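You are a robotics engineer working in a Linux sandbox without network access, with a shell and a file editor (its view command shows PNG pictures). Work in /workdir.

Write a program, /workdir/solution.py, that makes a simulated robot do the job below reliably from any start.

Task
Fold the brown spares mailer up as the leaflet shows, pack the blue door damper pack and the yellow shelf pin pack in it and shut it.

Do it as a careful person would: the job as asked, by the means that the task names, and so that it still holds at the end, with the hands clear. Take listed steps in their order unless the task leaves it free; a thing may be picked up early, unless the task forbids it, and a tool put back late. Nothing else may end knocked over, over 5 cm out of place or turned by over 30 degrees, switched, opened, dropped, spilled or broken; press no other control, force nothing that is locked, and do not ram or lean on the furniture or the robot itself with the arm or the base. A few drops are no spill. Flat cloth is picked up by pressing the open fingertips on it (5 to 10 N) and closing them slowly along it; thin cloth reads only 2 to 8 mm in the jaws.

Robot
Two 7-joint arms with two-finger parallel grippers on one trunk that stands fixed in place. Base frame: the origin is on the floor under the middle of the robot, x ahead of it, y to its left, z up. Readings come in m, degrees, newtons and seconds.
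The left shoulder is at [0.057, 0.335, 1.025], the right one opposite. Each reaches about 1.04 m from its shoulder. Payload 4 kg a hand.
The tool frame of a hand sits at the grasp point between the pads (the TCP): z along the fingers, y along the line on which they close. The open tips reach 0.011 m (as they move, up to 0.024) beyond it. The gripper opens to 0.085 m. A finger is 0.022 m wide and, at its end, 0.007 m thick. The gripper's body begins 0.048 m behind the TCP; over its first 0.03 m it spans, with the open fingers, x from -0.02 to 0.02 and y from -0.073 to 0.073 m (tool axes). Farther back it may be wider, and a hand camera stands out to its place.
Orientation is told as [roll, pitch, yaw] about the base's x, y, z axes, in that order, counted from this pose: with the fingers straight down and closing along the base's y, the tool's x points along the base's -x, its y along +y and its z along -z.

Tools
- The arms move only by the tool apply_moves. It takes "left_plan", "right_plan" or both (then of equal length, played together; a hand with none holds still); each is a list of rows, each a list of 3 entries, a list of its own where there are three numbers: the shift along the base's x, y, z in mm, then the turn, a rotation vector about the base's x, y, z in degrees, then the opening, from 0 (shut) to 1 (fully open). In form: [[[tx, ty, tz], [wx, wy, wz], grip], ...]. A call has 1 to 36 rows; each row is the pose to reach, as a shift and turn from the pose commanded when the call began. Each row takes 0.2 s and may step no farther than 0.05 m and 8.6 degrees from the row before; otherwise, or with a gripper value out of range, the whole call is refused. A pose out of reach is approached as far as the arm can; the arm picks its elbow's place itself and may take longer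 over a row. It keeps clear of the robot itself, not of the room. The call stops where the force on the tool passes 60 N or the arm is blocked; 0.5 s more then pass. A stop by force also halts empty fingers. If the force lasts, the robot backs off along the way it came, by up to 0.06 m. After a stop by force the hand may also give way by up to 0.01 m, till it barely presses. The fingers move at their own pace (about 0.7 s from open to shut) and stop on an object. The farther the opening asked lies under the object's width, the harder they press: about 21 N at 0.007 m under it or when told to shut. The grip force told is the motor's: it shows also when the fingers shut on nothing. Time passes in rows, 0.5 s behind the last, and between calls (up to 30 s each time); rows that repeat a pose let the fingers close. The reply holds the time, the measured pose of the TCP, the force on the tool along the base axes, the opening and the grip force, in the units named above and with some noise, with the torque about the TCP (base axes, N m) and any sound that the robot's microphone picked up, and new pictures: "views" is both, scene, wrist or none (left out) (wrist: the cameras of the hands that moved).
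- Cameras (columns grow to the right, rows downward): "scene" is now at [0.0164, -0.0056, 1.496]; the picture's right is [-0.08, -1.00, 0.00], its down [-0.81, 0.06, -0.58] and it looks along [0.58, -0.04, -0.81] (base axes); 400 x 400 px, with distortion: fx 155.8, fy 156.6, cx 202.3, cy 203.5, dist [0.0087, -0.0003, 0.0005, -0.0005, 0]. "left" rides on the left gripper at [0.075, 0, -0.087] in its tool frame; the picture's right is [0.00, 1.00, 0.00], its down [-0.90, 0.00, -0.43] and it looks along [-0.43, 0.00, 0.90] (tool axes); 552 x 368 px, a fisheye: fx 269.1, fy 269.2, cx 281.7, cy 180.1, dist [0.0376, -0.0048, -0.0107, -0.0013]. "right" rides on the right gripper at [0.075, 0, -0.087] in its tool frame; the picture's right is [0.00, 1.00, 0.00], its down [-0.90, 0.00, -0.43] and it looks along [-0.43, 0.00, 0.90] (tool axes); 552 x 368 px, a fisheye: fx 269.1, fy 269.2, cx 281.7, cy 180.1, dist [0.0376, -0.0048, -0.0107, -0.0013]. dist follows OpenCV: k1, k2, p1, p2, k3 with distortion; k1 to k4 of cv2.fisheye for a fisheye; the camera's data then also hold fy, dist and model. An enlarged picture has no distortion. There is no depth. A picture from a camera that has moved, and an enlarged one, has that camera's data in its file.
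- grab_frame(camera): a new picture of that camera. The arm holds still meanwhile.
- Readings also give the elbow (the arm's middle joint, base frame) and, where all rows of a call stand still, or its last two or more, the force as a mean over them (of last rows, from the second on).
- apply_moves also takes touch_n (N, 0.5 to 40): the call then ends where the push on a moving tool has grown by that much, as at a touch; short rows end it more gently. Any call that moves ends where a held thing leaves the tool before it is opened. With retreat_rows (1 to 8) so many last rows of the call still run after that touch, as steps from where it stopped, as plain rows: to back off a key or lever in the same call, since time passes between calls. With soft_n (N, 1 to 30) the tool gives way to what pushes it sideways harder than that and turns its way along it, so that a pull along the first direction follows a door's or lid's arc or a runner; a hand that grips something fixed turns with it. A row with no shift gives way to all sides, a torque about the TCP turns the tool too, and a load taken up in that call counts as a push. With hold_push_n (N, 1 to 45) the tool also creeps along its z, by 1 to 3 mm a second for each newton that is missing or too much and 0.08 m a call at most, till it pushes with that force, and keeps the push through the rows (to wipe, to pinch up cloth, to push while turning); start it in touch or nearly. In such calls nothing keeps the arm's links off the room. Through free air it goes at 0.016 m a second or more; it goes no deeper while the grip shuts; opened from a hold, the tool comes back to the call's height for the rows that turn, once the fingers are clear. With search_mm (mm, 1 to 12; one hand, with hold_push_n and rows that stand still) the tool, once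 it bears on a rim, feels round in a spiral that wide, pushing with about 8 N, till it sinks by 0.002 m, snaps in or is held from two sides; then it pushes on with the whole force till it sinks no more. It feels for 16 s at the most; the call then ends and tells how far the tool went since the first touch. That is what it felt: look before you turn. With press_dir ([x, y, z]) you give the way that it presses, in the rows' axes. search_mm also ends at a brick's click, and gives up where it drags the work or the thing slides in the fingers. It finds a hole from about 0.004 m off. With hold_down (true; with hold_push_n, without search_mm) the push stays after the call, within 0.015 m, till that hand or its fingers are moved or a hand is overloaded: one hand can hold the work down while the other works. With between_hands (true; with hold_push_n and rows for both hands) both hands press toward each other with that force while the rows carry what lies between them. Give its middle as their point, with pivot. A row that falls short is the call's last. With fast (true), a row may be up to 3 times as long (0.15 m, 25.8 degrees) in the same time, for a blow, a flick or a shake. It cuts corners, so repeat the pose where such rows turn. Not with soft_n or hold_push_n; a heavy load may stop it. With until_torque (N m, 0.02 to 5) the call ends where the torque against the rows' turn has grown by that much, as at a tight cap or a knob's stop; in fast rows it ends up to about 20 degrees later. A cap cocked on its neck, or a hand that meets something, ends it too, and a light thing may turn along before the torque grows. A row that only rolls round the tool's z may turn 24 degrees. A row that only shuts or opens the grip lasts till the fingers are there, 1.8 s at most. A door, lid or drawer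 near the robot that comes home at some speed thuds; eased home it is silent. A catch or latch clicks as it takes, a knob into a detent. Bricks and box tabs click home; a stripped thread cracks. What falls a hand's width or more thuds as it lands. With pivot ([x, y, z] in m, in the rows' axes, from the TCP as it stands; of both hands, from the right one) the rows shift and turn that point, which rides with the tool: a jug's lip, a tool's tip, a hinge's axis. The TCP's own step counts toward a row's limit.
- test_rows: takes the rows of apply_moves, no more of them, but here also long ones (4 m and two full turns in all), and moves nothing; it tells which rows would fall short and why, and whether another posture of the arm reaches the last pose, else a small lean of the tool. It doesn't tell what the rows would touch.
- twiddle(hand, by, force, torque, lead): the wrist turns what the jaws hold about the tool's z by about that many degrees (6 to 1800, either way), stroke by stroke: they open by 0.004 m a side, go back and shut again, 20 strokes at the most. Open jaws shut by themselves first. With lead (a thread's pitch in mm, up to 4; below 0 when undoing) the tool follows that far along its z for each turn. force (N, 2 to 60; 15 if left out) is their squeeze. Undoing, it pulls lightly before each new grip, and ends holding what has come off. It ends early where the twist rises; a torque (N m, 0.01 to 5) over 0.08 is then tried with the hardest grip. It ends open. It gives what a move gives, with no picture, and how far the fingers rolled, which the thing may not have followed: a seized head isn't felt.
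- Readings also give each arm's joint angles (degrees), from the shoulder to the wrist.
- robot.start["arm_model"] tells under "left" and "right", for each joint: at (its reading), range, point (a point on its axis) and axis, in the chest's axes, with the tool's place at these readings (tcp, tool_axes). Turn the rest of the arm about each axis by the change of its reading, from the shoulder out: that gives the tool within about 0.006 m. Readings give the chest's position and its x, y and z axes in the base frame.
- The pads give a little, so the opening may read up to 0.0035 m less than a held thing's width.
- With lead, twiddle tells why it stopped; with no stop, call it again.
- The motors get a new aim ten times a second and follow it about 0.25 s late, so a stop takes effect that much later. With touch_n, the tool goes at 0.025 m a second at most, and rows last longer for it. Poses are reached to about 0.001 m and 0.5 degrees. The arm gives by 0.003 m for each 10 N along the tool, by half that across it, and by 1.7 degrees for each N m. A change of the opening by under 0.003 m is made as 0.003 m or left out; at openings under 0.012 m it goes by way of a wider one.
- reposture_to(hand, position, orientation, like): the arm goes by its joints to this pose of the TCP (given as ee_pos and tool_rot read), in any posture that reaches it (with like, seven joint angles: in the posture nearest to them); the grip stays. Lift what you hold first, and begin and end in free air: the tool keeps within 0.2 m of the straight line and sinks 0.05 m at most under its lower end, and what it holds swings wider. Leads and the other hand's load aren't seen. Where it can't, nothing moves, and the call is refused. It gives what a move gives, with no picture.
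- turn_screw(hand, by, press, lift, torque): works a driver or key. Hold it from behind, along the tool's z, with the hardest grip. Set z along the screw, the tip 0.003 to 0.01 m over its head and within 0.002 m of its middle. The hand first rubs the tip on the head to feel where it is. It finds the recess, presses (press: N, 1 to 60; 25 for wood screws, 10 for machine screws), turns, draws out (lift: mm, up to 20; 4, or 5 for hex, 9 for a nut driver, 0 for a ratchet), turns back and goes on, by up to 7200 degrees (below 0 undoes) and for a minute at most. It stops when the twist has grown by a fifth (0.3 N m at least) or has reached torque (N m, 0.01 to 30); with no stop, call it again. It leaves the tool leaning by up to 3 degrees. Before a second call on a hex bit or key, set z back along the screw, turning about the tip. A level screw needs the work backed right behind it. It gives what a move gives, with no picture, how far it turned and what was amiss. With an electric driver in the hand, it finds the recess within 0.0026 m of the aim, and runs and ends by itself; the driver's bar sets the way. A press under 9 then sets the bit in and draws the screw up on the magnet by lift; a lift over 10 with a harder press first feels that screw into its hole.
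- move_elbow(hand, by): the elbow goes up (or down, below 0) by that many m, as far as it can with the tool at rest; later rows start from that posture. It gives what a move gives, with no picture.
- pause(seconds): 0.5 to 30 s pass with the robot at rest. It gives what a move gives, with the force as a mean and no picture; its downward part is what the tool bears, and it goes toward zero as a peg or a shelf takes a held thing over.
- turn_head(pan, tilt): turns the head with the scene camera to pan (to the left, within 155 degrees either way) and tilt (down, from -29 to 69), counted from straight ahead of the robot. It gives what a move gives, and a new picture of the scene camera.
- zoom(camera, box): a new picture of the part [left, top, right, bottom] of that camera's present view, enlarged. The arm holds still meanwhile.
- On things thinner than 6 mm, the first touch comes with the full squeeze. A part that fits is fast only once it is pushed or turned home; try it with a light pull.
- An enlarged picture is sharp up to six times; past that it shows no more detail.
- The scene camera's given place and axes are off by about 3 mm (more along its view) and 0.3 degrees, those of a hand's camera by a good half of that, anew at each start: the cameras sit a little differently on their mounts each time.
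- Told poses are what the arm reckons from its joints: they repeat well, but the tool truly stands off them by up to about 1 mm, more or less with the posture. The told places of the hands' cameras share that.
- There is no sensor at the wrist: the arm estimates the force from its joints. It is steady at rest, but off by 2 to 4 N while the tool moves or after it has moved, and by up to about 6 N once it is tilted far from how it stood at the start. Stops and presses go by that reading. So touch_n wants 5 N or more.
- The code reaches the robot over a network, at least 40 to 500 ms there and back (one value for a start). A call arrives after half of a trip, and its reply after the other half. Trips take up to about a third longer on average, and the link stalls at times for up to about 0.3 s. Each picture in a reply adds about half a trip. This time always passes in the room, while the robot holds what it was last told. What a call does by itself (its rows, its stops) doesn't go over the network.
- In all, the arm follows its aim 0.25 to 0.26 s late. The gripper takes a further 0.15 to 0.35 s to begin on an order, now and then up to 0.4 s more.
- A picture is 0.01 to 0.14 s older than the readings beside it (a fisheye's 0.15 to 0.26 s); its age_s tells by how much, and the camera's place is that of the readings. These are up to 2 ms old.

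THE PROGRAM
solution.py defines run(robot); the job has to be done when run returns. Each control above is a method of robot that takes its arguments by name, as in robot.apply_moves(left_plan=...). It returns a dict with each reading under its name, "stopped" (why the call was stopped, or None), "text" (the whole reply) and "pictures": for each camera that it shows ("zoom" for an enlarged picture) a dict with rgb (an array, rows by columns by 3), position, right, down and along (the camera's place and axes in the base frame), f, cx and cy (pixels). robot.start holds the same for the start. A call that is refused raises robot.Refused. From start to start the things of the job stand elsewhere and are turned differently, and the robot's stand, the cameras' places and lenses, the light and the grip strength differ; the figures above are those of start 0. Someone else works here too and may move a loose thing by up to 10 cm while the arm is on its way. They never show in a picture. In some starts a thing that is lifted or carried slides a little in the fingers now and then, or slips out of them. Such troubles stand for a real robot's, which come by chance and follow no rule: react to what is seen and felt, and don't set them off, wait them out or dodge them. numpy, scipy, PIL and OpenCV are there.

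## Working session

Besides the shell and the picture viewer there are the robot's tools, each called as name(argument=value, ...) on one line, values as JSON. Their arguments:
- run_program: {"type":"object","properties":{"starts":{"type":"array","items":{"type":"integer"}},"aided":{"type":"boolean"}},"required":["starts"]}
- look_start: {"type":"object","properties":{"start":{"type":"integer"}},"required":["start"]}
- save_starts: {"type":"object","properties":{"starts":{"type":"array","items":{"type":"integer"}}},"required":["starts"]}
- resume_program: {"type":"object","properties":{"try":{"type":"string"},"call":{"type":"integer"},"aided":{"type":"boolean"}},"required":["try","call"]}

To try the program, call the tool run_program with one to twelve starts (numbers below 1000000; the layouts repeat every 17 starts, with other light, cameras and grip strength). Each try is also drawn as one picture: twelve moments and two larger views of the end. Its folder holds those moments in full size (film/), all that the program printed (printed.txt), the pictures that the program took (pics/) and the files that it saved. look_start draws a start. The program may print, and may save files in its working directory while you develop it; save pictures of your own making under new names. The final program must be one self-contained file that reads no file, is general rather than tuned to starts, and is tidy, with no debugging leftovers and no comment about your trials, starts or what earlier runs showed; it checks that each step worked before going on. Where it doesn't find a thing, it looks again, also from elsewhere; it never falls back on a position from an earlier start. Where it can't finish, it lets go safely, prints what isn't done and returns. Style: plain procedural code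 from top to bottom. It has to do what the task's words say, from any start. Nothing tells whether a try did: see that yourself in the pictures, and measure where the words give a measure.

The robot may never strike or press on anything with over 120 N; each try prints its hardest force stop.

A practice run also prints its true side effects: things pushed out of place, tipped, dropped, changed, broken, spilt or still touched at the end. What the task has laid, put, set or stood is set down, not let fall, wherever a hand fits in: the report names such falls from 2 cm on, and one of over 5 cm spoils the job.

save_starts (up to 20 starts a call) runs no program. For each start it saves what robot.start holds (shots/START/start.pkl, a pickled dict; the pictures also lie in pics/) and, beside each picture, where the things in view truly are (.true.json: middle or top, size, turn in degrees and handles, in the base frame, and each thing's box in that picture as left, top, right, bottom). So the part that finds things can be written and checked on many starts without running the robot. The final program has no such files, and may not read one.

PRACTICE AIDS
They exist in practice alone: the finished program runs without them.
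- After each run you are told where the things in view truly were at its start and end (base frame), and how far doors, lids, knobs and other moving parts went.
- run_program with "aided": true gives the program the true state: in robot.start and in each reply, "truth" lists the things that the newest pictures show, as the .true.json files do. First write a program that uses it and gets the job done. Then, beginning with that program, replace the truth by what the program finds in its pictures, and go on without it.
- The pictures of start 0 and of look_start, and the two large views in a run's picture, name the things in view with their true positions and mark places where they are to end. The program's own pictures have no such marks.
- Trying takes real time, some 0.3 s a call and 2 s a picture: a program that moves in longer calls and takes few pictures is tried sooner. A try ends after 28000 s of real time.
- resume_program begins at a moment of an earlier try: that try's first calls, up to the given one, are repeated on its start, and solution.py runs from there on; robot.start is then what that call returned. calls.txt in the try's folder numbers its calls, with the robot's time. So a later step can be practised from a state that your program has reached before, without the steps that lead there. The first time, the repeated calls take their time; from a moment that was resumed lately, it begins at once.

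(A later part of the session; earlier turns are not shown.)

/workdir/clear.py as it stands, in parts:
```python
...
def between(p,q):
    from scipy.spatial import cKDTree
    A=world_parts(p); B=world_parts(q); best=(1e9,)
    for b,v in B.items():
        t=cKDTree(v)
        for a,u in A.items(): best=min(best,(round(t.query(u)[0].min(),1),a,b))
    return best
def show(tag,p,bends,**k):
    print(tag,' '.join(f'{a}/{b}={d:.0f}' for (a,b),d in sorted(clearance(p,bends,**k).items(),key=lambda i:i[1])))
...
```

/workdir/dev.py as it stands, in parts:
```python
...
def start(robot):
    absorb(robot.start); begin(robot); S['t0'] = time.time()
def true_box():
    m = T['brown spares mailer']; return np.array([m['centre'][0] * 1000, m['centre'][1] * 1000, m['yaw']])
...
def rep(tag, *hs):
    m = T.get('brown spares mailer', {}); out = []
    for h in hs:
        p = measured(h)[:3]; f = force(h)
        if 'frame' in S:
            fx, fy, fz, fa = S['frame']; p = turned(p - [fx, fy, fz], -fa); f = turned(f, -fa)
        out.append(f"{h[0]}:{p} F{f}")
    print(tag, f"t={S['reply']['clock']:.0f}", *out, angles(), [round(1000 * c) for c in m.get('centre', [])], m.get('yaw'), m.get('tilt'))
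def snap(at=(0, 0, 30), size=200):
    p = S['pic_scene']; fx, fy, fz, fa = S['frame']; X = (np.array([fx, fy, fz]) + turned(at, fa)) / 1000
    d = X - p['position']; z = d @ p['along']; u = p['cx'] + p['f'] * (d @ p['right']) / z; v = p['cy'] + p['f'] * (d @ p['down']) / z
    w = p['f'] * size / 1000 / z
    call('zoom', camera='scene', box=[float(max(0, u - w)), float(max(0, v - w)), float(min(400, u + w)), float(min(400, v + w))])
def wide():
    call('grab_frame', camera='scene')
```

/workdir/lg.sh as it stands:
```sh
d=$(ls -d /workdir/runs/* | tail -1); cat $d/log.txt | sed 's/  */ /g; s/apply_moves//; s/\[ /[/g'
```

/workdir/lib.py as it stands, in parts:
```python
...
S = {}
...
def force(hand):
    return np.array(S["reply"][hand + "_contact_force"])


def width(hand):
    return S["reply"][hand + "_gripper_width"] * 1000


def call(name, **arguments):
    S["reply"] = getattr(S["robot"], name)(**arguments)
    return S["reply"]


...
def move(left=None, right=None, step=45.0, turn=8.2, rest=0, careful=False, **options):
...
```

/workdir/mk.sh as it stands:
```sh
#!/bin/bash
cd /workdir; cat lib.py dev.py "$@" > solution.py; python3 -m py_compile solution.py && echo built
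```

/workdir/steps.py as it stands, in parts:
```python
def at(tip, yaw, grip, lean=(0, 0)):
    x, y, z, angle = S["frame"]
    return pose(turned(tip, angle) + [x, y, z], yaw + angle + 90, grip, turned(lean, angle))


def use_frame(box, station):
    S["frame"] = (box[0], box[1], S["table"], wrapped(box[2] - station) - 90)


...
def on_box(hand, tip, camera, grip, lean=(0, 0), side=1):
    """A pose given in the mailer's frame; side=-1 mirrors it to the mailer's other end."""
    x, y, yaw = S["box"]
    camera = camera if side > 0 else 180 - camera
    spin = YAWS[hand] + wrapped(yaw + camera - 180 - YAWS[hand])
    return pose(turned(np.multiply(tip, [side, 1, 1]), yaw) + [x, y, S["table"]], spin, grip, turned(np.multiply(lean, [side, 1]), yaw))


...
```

resume_program(try="025_start16", call=146, aided=true)

```text
start 16: the program ran to its end; ended at 410 s after 40 calls; force stops 0; side effects: none; picture: runs/026_start16/film.png
truly, at the start (base frame, m): brown spares mailer middle [0.507, -0.06, 0.731], turned 1.0 degrees; blue door damper pack middle [0.81, -0.031, 0.738], turned -29.0 degrees; brown spares mailer inside top [0.507, -0.056, 0.733], turned 1.0 degrees; yellow shelf pin pack middle [0.802, 0.067, 0.738], turned -17.0 degrees; mailer leaflet middle [0.55, 0.333, 0.987], turned 0.0 degrees; brown spares mailer tuck flap middle [0.502, 0.191, 0.731], turned to -0.0 degrees (shut 90.0, open 0.0); brown spares mailer lid middle [0.504, 0.111, 0.731], turned to -0.0 degrees (shut 90.0, open 0.0); brown spares mailer right lid wing middle [0.607, 0.114, 0.731], turned to 0.0 degrees (shut 90.0, open 0.0); brown spares mailer left lid wing middle [0.4, 0.109, 0.731], turned to 0.0 degrees (shut 90.0, open 0.0); brown spares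 mailer back wall middle [0.505, 0.027, 0.731], turned to -0.0 degrees (shut 90.0, open 0.0); brown spares mailer front wall middle [0.509, -0.145, 0.731], turned to 0.0 degrees (shut 90.0, open 0.0); brown spares mailer right back ear middle [0.62, 0.027, 0.731], turned to 0.0 degrees (shut 90.0, open 0.0); brown spares mailer left back ear middle [0.391, 0.023, 0.731], turned to 0.0 degrees (shut 90.0, open 0.0); brown spares mailer left front ear middle [0.394, -0.147, 0.731], turned to -0.0 degrees (shut 90.0, open 0.0); brown spares mailer right front ear middle [0.624, -0.142, 0.731], turned to -0.0 degrees (shut 90.0, open 0.0); brown spares mailer left outer wall middle [0.384, -0.062, 0.731], turned to -0.0 degrees (shut 90.0, open 0.0)
truly, at the end (base frame, m): brown spares mailer middle [0.472, -0.067, 0.731], turned 0.0 degrees; blue door damper pack middle [0.81, -0.031, 0.738], turned -29.0 degrees; brown spares mailer inside top [0.472, -0.063, 0.733], turned 0.0 degrees; yellow shelf pin pack middle [0.802, 0.067, 0.738], turned -17.0 degrees; brown spares mailer front wall middle [0.472, -0.123, 0.761], turned to 90.1 degrees (shut 90.0, open 0.0); brown spares mailer lid middle [0.472, -0.01, 0.845], turned to -2.0 degrees (shut 90.0, open 0.0); brown spares mailer left lid wing middle [0.392, -0.031, 0.847], turned to 93.1 degrees (shut 90.0, open 0.0); brown spares mailer right lid wing middle [0.555, -0.032, 0.847], turned to 89.6 degrees (shut 90.0, open 0.0); brown spares mailer left wall top middle [0.382, -0.067, 0.791], turned to 83.1 degrees (shut 90.0, open 0.0); brown spares mailer right wall top middle [0.562, -0.067, 0.79], turned to 92.1 degrees (shut 90.0, open 0.0); brown spares mailer tuck flap middle [0.472, -0.008, 0.926], turned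 to -0.6 degrees (shut 90.0, open 0.0); brown spares mailer left front ear middle [0.382, -0.098, 0.76], turned to 89.5 degrees (shut 90.0, open 0.0); brown spares mailer right front ear middle [0.562, -0.099, 0.76], turned to 89.5 degrees (shut 90.0, open 0.0); brown spares mailer left inner wall middle [0.386, -0.067, 0.762], turned to 96.1 degrees (shut 90.0, open 0.0); brown spares mailer right inner wall middle [0.559, -0.067, 0.761], turned to 87.2 degrees (shut 90.0, open 0.0); brown spares mailer left outer wall middle [0.379, -0.067, 0.761], turned to 89.6 degrees (shut 90.0, open 0.0)
truly, parts that move: brown spares mailer tuck flap turns from 90 (shut) to 0 (open) degrees: -0 at the start, -1.9 to 1.1 on the way, -0.6 at the end; brown spares mailer lid turns from 90 (shut) to 0 (open) degrees: -0 at the start, -2 to 1 on the way, -2 at the end; brown spares mailer right lid wing turns from 90 (shut) to 0 (open) degrees: 0 at the start, 0 to 167.3 on the way, 89.6 at the end; brown spares mailer left lid wing turns from 90 (shut) to 0 (open) degrees: 0 at the start, 0 to 172 on the way, 93.1 at the end; brown spares mailer back wall turns from 90 (shut) to 0 (open) degrees: -0 at the start, -0 to 91.3 on the way, 90.7 at the end; brown spares mailer front wall turns from 90 (shut) to 0 (open) degrees: 0 at the start, 0 to 90.2 on the way, 90.1 at the end; brown spares mailer right back ear turns from 90 (shut) to 0 (open) degrees: 0 at the start, 0 to 90 on the way, 89.5 at the end; brown spares mailer left back ear turns from 90 (shut) to 0 (open) degrees: 0 at the start, 0 to 0 on the way, 0 at the end
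RWT=92 [471, -49, 733] -90.0 2
wing done t=337 BW=90 LIW=96 LWT=83 RBE=90 RFE=90 RIW=87 RLW=90 ROW=90 RWT=92 TF=-1 [471, -49, 732] -90.0 1
let go t=341 BW=90 FW=90 lid=-2 RBE=90 RFE=90 RIW=87 RLW=90 ROW=90 RWT=92 [470, -49, 731] -90.0 0
pinched 2.8 t=356 r:[ -0.2 -57.   23.7] F[-0.7  0.2  0.2] BW=90 FW=90 LIW=96 LOW=90 LWT=83 lid=-2 RBE=90 RFE=90 RIW=87 RLW=90 ROW=90 RWT=92 [470, -49, 732] -90.0 0
carried [470. -47.  90.] 2.8 t=362 r:[-1.5 56.8 25. ] F[-1.   0.5 -0.8] BW=90 FW=90 LIW=96 LOW=90 LWT=83 lid=-2 RBE=90 RFE=90 RIW=87 RLW=90 ROW=90 RWT=92 [470, -45, 733] 90.0 0
released t=366 BW=90 FW=90 LIW=96 LOW=90 LWT=83 lid=-2 RFE=90 RIW=87 RLW=90 ROW=90 RWT=92 [471, -45, 731] 90.0 0
lid held 3.2 t=376 l:[  4.2 -55.8 153.6] F[-0.7 -0.9  5. ] BW=91 LIW=96 LOW=90 LWT=83 lid=-1 RBE=90 RIW=87 RLW=90 ROW=90 RWT=92 TF=-2 [472, -43, 732] 90.0 0
pressed t=377 l:[  4.9 -55.1 153.7] F[-4.7 -2.  15.3] BW=91 LIW=96 LOW=90 LWT=83 lid=-1 RBE=90 RIW=87 RLW=90 ROW=90 RWT=92 TF=-2 [472, -44, 731] 90.0 0
wing 45 t=380 l:[  4.9 -53.5 153.5] F[-4.7  1.3 13.6] r:[106.1 -37.1 128.2] F[ 2.1 -6.  -0.8] BW=91 LIW=96 LLW=50 LOW=90 LWT=83 lid=-1 RBE=90 RIW=87 RLW=90 ROW=90 RWT=92 TF=-2 [473, -43, 732] 91.0 0
wing max t=383 l:[  5.6 -55.5 153.1] F[-5.2  0.1 14. ] r:[ 52.3 -38.7 128.3] F[ 1.  -0.   0.5] BW=91 FW=90 LIW=96 LLW=172 LOW=90 LWT=83 lid=-1 RBE=90 RIW=87 RLW=90 RWT=92 TF=-1 [472, -45, 732] 90.0 0
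wing done t=386 BW=91 FW=90 LIW=96 LLW=93 LOW=90 LWT=83 lid=-1 RBE=90 RFE=90 RIW=87 RLW=90 ROW=90 RWT=92 TF=-1 [472, -45, 732] 90.0 0
let go t=390 BW=91 FW=90 LIW=96 LLW=93 LOW=90 LWT=83 lid=-2 RFE=90 RIW=87 RLW=90 ROW=90 RWT=92 [471, -44, 731] 90.0 0
pinched 2.8 t=401 r:[ 0.6 55.8 24.7] F[-0.2  1.6  0.5] BW=91 FW=90 LIW=96 LLW=93 LOW=90 LWT=83 lid=-2 RBE=90 RFE=90 RIW=87 RLW=90 ROW=90 RWT=92 [470, -43, 732] 90.0 0
carried [470. -67.   0.] 2.8 t=404 r:[78.7 -1.1 25.8] F[0.2 0.2 0.4] BW=91 FW=90 LIW=96 LLW=93 LOW=90 LWT=83 lid=-2 RBE=90 RFE=90 RIW=87 RLW=90 ROW=90 RWT=92 [472, -67, 732] 0.0 0
released t=408 BW=91 FW=90 LIW=96 LLW=93 LOW=90 LWT=83 lid=-2 RBE=90 RFE=90 RIW=87 RLW=90 ROW=90 RWT=92 [472, -67, 731] 0.0 0
end t=408 BW=91 FW=90 LIW=96 LLW=93 LOW=90 LWT=83 lid=-2 RFE=90 RIW=87 RLW=90 ROW=90 RWT=92 [472, -67, 731] 0.0 0
right every row is in reach
right every row is in reach
left left hand would fall short: row 7, 8, 9, 10, 11, 12 (row 7: the arm would meet the robot's body; short by 0.007 m and 10.0 degrees; another posture of the arm reaches the last pose)
241.29895114898682
```

```bash
cd /workdir
cat >> steps.py <<'EOF'


def steady(z, y=-15):
    return on_box("left", [-97 - 0.3 * (z - 60), y, z], 180, 0, (-17, 0))


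def tuck():
    def pinch(angle, r, grip, back=0):
        a = np.radians(angle)
        return on_box("right", [40, 58 + back - r * np.sin(a), 170 + r * np.cos(a)], 0, grip, (0, -angle))
    def fold(angle, r=36):
        a = np.radians(angle)
        front = 58 - r * np.sin(a) + 1.5 * np.cos(a)
        rear = 60 + min(4, (180 - angle) / 8)
        return on_box("right", [30, (front + rear) / 2, 170 + r * np.cos(a) + 1.5 * np.sin(a)], 0, (rear - front) / 85)
    move(left=[on_box("left", [-220, 60, 200], 180, 0), steady(130), steady(70)], right=[on_box("right", [40, -56, 280], 0, 0.5), pinch(0, 100, 0.5), pinch(0, 14, 0.5)])
    move(left=[steady(52)], right=[pinch(0, 14, 0)], step=5, rest=3); rep(f'tuck held {width("right")}', 'left', 'right')
    move(right=[pinch(a, 14, 0, a / 6) for a in range(10, 91, 10)], turn=6, rest=3); rep('tuck 90', 'left', 'right'); snap((0, 0, 100), 170)
    move(right=[pinch(a, 14, 0, (a - 50) / 3) for a in (70, 50)], turn=6)
    move(right=[pinch(50, 14, 0.4)], rest=3)
    move(right=[pinch(50, 80, 0.4)]); rep('tuck free')
    move(right=[on_box("right", [30, 58, 260], 0, 0.2), fold(10, 40)])
    for angles in ((30, 45, 60), (75, 90), (105, 120), (135, 150), (165,)):
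        move(right=[fold(a) for a in angles], step=8, rest=1); rep(f'fold {angles[-1]} {width("right")}', 'right')
    move(right=[on_box("right", [30, 57, 134], 0, 0)], rest=10); rep(f'squeezed {width("right")}', 'right'); snap((0, 0, 100), 170)
    move(right=[on_box("right", [30, 50, 134], 0, 0.3), on_box("right", [30, 28, 140], 0, 1)], rest=3)
    move(right=[on_box("right", [30, 28, 210], 0, 1)]); rep('tuck done'); snap((0, 0, 100), 170)


def shut():
    def push(angle, r=85):
        a = np.radians(angle)
        return on_box("right", [25, 56.4 - r * np.sin(a) + 1.5 * np.cos(a) + 7, 60.6 + r * np.cos(a) + 1.5 * np.sin(a)], 0, 0)
    move(right=[on_box("right", [25, 90, 210], 0, 0), push(-20)])
    for angles in ((0, 15, 30), (40,), (50,), (60,), (70,), (80,), (88,)):
        move(right=[push(a) for a in angles], step=8); rep(f'shut {angles[-1]}', 'left', 'right')
        if force('right')[2] > 15: break
    snap((0, 0, 60), 170)
    for z in (60, 57, 54):
        move(right=[on_box("right", [25, -30, z], 0, 0)], step=4); rep(f'press {z}', 'right')
    move(right=[on_box("right", [25, -30, 200], 0, 0)], step=15); rep('shut')
    move(left=[steady(130), on_box("left", [-220, 60, 200], 180, 0)], right=[on_box("right", [100, -150, 200], 0, 0)]); rep('clear')
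    call('pause', seconds=5); rep('later'); snap((0, 0, 60), 170)
EOF
cat > d2.py <<'EOF'
exec(open('clear.py').read())
F={'front':90,'back':90,'front ear':90,'back ear':90,'outer':90,'top':90,'inner':90,'wing':90}
H=at([-97,-15,61.5],180,0,(-17,0))
for lid,t in ((0,0),(0,45),(0,90),(0,105),(20,105),(40,105),(60,105),(90,90)):
    show(f'holder {lid} {t}',H,{**F,'lid':lid,'tuck':t},limit=12)
def pinch(angle, r, grip, back=0):
    a = np.radians(angle)
    return at([40, 58 + back - r * np.sin(a), 170 + r * np.cos(a)], 0, grip, (0, -angle))
for a in (0,30,60,90):
    p=pinch(a,14,0.04,a/6); show(f'pinch {a} {between(p,H)}',p,{**F,'lid':-1-a/11.5,'tuck':a+1+a/11.5},limit=12)
for z in (200,170,134): print(between(at([30,40,z],0,.5),H))
for a in (0,30,60,90):
    r=85;b=np.radians(a);p=at([25, 56.4 - r * np.sin(b) + 1.5 * np.cos(b) + 7, 60.6 + r * np.cos(b) + 1.5 * np.sin(b)], 0, 0)
    show(f'push {a} {between(p,H)}',p,{**F,'lid':a,'tuck':105},limit=12)
EOF
python3 d2.py
cat > e13.py <<'EOF'

def run(robot):
    start(robot); S['table'] = 730; edge = -197
    wide(); S['box'] = true_box(); use_frame(S['box'], 0)
    tuck()
    shut()
    print(time.time() - S['t0'])
EOF
./mk.sh steps.py e13.py; tail -7 runs/026*/calls.txt; sh lg.sh | tail -1
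```

```text
holder 0 0 tip+1/top-1=1 tip-1/top-1=1 tip+1/outer-1=2 tip-1/outer-1=2 tip+1/inner-1=4 tip-1/inner-1=4 tip-1/front ear-1=7 tip+1/front ear-1=11 link+1/wing-1=12
holder 0 45 tip+1/top-1=1 tip-1/top-1=1 tip+1/outer-1=2 tip-1/outer-1=2 tip+1/inner-1=4 tip-1/inner-1=4 tip-1/front ear-1=7 tip+1/front ear-1=11 link+1/wing-1=12
holder 0 90 tip+1/top-1=1 tip-1/top-1=1 plug/tuck=2 tip+1/outer-1=2 tip-1/outer-1=2 tip+1/inner-1=4 tip-1/inner-1=4 tip-1/front ear-1=7 tip+1/front ear-1=11 link+1/wing-1=12
holder 0 105 tip+1/top-1=1 tip-1/top-1=1 tip+1/outer-1=2 tip-1/outer-1=2 tip+1/inner-1=4 tip-1/inner-1=4 tip-1/front ear-1=7 tip+1/front ear-1=11 link+1/wing-1=12
holder 20 105 tip+1/top-1=1 tip-1/top-1=1 tip+1/outer-1=2 tip-1/outer-1=2 tip+1/inner-1=4 tip-1/inner-1=4 link+1/wing-1=6 tip-1/front ear-1=7 link-1/wing-1=8 tip+1/wing-1=9 plug/lid=9 plug/tuck=9 tip+1/front ear-1=11 body/wing-1=11
holder 40 105 tip+1/top-1=1 tip-1/top-1=1 tip+1/outer-1=2 tip-1/outer-1=2 tip+1/wing-1=3 tip-1/wing-1=4 tip+1/inner-1=4 tip-1/inner-1=4 link-1/wing-1=6 link+1/wing-1=6 tip-1/front ear-1=7 tip+1/front ear-1=11
holder 60 105 tip+1/top-1=1 tip-1/top-1=1 tip+1/outer-1=2 tip-1/outer-1=2 tip-1/wing-1=3 tip+1/wing-1=3 tip+1/inner-1=4 tip-1/inner-1=4 link-1/wing-1=6 tip-1/front ear-1=7 link+1/wing-1=8 link-1/lid=8 link+1/lid=8 tip+1/front ear-1=11
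holder 90 90 tip+1/top-1=1 tip-1/top-1=1 tip+1/outer-1=2 tip-1/outer-1=2 tip+1/inner-1=4 tip-1/inner-1=4 tip+1/wing-1=5 tip-1/wing-1=5 tip-1/lid=5 tip+1/lid=5 tip-1/front ear-1=7 tip+1/front ear-1=11
pinch 0 (np.float64(95.2), 'plug', 'plug') tip-1/tuck=0 tip+1/tuck=1 link-1/tuck=3 link+1/tuck=3
pinch 30 (np.float64(77.1), 'plug', 'plug') tip-1/tuck=0 tip+1/tuck=0 link-1/tuck=3 link+1/tuck=3
pinch 60 (np.float64(61.1), 'plug', 'plug') tip+1/tuck=0 tip-1/tuck=0 link+1/tuck=3 link-1/tuck=4
pinch 90 (np.float64(54.7), 'plug', 'plug') tip+1/tuck=0 tip-1/tuck=1 link+1/tuck=2 link-1/tuck=4 tip+1/lid=11
(np.float64(90.9), 'plug', 'body')
(np.float64(75.2), 'plug', 'plug')
(np.float64(59.7), 'plug', 'plug')
push 0 (np.float64(64.8), 'plug', 'plug') tip+1/lid=0 tip+1/tuck=0 tip-1/lid=7 tip-1/tuck=8 link+1/tuck=9 link+1/lid=10
push 30 (np.float64(55.8), 'plug', 'plug') tip+1/lid=0 tip-1/lid=6 tip+1/tuck=6
push 60 (np.float64(46.9), 'plug', 'plug') tip+1/lid=0 tip-1/lid=3
push 90 (np.float64(39.7), 'plug', 'plug') tip+1/lid=0 tip-1/lid=0
built
180 406.4 s apply_moves
181 407.8 s apply_moves
182 408.1 s grab_frame
183 408.7 s zoom
184 409.3 s test_rows
185 409.7 s test_rows
186 410.0 s test_rows
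35  407.8 l [541 155 1000 0 0 270] el [235 214 1389] j [35 30 26 74 -13 79 -100] r [470 -124 840 0 0 -180] el [333 -347 1345] j [-2 41 -46 99 35 55 -58]
```

```bash
cd /workdir; ls; wc -l lib.py dev.py steps.py model.py clear.py e*.py
```

```text
__pycache__
clear.py
d1.py
d2.py
dev.py
e1.py
e10.py
e11.py
e12.py
e13.py
e2.py
e3.py
e4.py
e5.py
e6.py
e7.py
e8.py
e9.py
film.py
geo.py
lg.sh
lib.py
mk.sh
model.py
ortho.py
pics
runs
sheet.py
shots
solution.py
start0
steps.py
steps_old.py
tl.py
xlib.py
  126 lib.py
   46 dev.py
  231 steps.py
   43 model.py
   68 clear.py
   17 e1.py
   15 e10.py
   15 e11.py
   19 e12.py
    7 e13.py
   28 e2.py
   26 e3.py
   14 e4.py
   21 e5.py
    9 e6.py
   17 e7.py
   15 e8.py
   10 e9.py
  727 total
```

```bash
cd /workdir; cat lib.py dev.py
```

```text
import re

import numpy as np
import cv2
from scipy.spatial.transform import Rotation

HANDS = ("left", "right")
DOWN = np.diag([-1.0, 1.0, -1.0])
S = {}


class Trouble(Exception):
    pass


def turned(v, degrees):
    c, s = np.cos(np.radians(degrees)), np.sin(np.radians(degrees))
    return np.array([c * v[0] - s * v[1], s * v[0] + c * v[1], *v[2:]], float)


def wrapped(degrees):
    return (degrees + 180.0) % 360.0 - 180.0


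def pose(tip, yaw, grip, lean=(0, 0)):
    return np.array([*tip, *lean, yaw, grip], float)


def tip_length(grip):
    s = np.clip((grip * 42.5 + 7.7) / 57.15, 0, 1)
    return 24 - 25.36 * (0.9909 - np.sqrt(1 - s * s))


def tool_of(p):
    axes = (Rotation.from_rotvec([-p[4], p[3], 0], degrees=True)
            * Rotation.from_euler("z", p[5], degrees=True)).as_matrix() @ DOWN
    return p[:3] - axes[:, 2] * tip_length(p[6]), axes


def measured(hand):
    reply, aim = S["reply"], S["aim"][hand]
    axes = Rotation.from_euler("xyz", reply[hand + "_tool_rot"], degrees=True).as_matrix() @ DOWN
    back = -axes[:, 2]
    lean = back[:2] * np.degrees(np.arccos(min(back[2], 1))) / max(np.hypot(*back[:2]), 1e-9)
    upright = Rotation.from_rotvec([lean[1], -lean[0], 0], degrees=True).as_matrix() @ axes
    yaw = np.degrees(np.arctan2(-upright[1, 0], -upright[0, 0]))
    tip = np.array(reply[hand + "_ee_pos"]) * 1000 + axes[:, 2] * tip_length(aim[6])
    return pose(tip, aim[5] + wrapped(yaw - aim[5]), aim[6], lean)


def force(hand):
    return np.array(S["reply"][hand + "_contact_force"])


def width(hand):
    return S["reply"][hand + "_gripper_width"] * 1000


def call(name, **arguments):
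    S["reply"] = getattr(S["robot"], name)(**arguments)
    return S["reply"]


def begin(robot):
    S.update(robot=robot, reply=robot.start, aim={})
    for hand, sign in zip(HANDS, (-1, 1)):
        yaw = sign * (robot.start[hand + "_joint angles"][6] - 145)
        S["aim"][hand] = pose((0, 0, 0), yaw, min(1, width(hand) / 85))
        S["aim"][hand] = measured(hand)


def move(left=None, right=None, step=45.0, turn=8.2, rest=0, careful=False, **options):
    paths = {h: w for h, w in zip(HANDS, (left, right)) if w is not None}
    now = {h: S["aim"][h] for h in paths}
    rows = []
    for i in range(max(map(len, paths.values()))):
        goal = {h: w[min(i, len(w) - 1)] for h, w in paths.items()}
        count = 1
        while True:
            leg = [{h: now[h] + (goal[h] - now[h]) * j / count for h in paths} for j in range(count + 1)]
            worst = 0
            for h in paths:
                places, axes = zip(*(tool_of(row[h]) for row in leg))
                turns = Rotation.from_matrix(np.array(axes))
                worst = max(worst, np.linalg.norm(np.diff(places, axis=0), axis=1).max() / step,
                            np.degrees((turns[1:] * turns[:-1].inv()).magnitude().max()) / turn)
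            if worst <= 1.0001:
                break
            count = max(count + 1, int(count * worst))
        rows += leg[1:]
        now = goal
    rows += rows[-1:] * rest
    while rows:
        plans, count = {}, min(36, len(rows))
        for h in paths:
            place0, axes0 = tool_of(S["aim"][h])
            plans[h] = []
            for row in rows[:count]:
                place, axes = tool_of(row[h])
                spin = Rotation.from_matrix(axes @ axes0.T).as_rotvec(degrees=True)
                if np.linalg.norm(spin) > 168:
                    break
                plans[h].append([(place - place0).tolist(), spin.tolist(), float(np.clip(row[h][6], 0, 1))])
            count = len(plans[h])
        reply = call("apply_moves", **{h + "_plan": plans[h][:count] for h in paths}, **options)
        before = dict(S["aim"])
        S["aim"].update(rows[count - 1])
        if reply["stopped"]:
            S["aim"] = {h: measured(h) for h in HANDS}
            if careful:
                return False
            if "left the tool" not in reply["stopped"]:
                raise Trouble(reply["stopped"])
            count = int(re.search(r"in row (\d+)", reply["text"]).group(1))
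            return move(**{h: [row.get(h, before[h]) for row in rows[count - 1:]] for h in HANDS}, step=step, turn=turn)
        rows = rows[count:]
    return True


def shifted(hand, by=(0, 0, 0), grip=None):
    p = S["aim"][hand].copy()
    p[:3] += by
    if grip is not None:
        p[2] -= tip_length(grip) - tip_length(p[6])
        p[6] = grip
    return p


# ---- development helpers
import time, pickle
np.set_printoptions(precision=1, suppress=True, linewidth=200)
T = {}
def absorb(r):
    for t in r.get('truth', []) or []:
        T[t['name'].replace('brown spares mailer ', '')] = t
    for c, p in (r.get('pictures') or {}).items(): S['pic_' + c] = p
def call(name, **arguments):
    r = getattr(S["robot"], name)(**arguments)
    if 'clock' in r: S["reply"] = r
    S['last'] = r
    absorb(r)
    S['n'] = S.get('n', 0) + 1
    if 'left_elbow' in r:
        with open('log.txt', 'a') as f:
            print(S['n'], name, f"{r['clock']:.1f}", *[f"{h[0]} {np.round(measured(h)[:6]).astype(int)} el {np.round(np.array(r[h + '_elbow']) * 1000).astype(int)} j {np.round(r[h + '_joint angles']).astype(int)}" for h in HANDS], file=f)
    if name == 'apply_moves':
        extra = ' '.join(l for l in r['text'].split('\n') if not l.startswith(('left_', 'right_', 'chest', 'head', 'clock', 'left joint', 'right joint'))).strip()
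        if r['stopped'] or extra: print('   >', 'STOP' if r['stopped'] else '', extra[:S.get('vl', 200)])
    return r
def start(robot):
    absorb(robot.start); begin(robot); S['t0'] = time.time()
def true_box():
    m = T['brown spares mailer']; return np.array([m['centre'][0] * 1000, m['centre'][1] * 1000, m['yaw']])
def short(n): return ''.join(w[0] for w in n.split()).upper() if n != 'lid' else 'lid'
def angles():
    seen = {t['name'].replace('brown spares mailer ', ''): t for t in S.get('last', S['reply']).get('truth', []) or []}
    return ' '.join(f"{short(n)}={t['now']:.0f}" for n, t in sorted(seen.items()) if 'now' in t and abs(t['now']) > 0.6)
def rep(tag, *hs):
    m = T.get('brown spares mailer', {}); out = []
    for h in hs:
        p = measured(h)[:3]; f = force(h)
        if 'frame' in S:
            fx, fy, fz, fa = S['frame']; p = turned(p - [fx, fy, fz], -fa); f = turned(f, -fa)
        out.append(f"{h[0]}:{p} F{f}")
    print(tag, f"t={S['reply']['clock']:.0f}", *out, angles(), [round(1000 * c) for c in m.get('centre', [])], m.get('yaw'), m.get('tilt'))
def snap(at=(0, 0, 30), size=200):
    p = S['pic_scene']; fx, fy, fz, fa = S['frame']; X = (np.array([fx, fy, fz]) + turned(at, fa)) / 1000
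    d = X - p['position']; z = d @ p['along']; u = p['cx'] + p['f'] * (d @ p['right']) / z; v = p['cy'] + p['f'] * (d @ p['down']) / z
    w = p['f'] * size / 1000 / z
    call('zoom', camera='scene', box=[float(max(0, u - w)), float(max(0, v - w)), float(min(400, u + w)), float(min(400, v + w))])
def wide():
    call('grab_frame', camera='scene')
```

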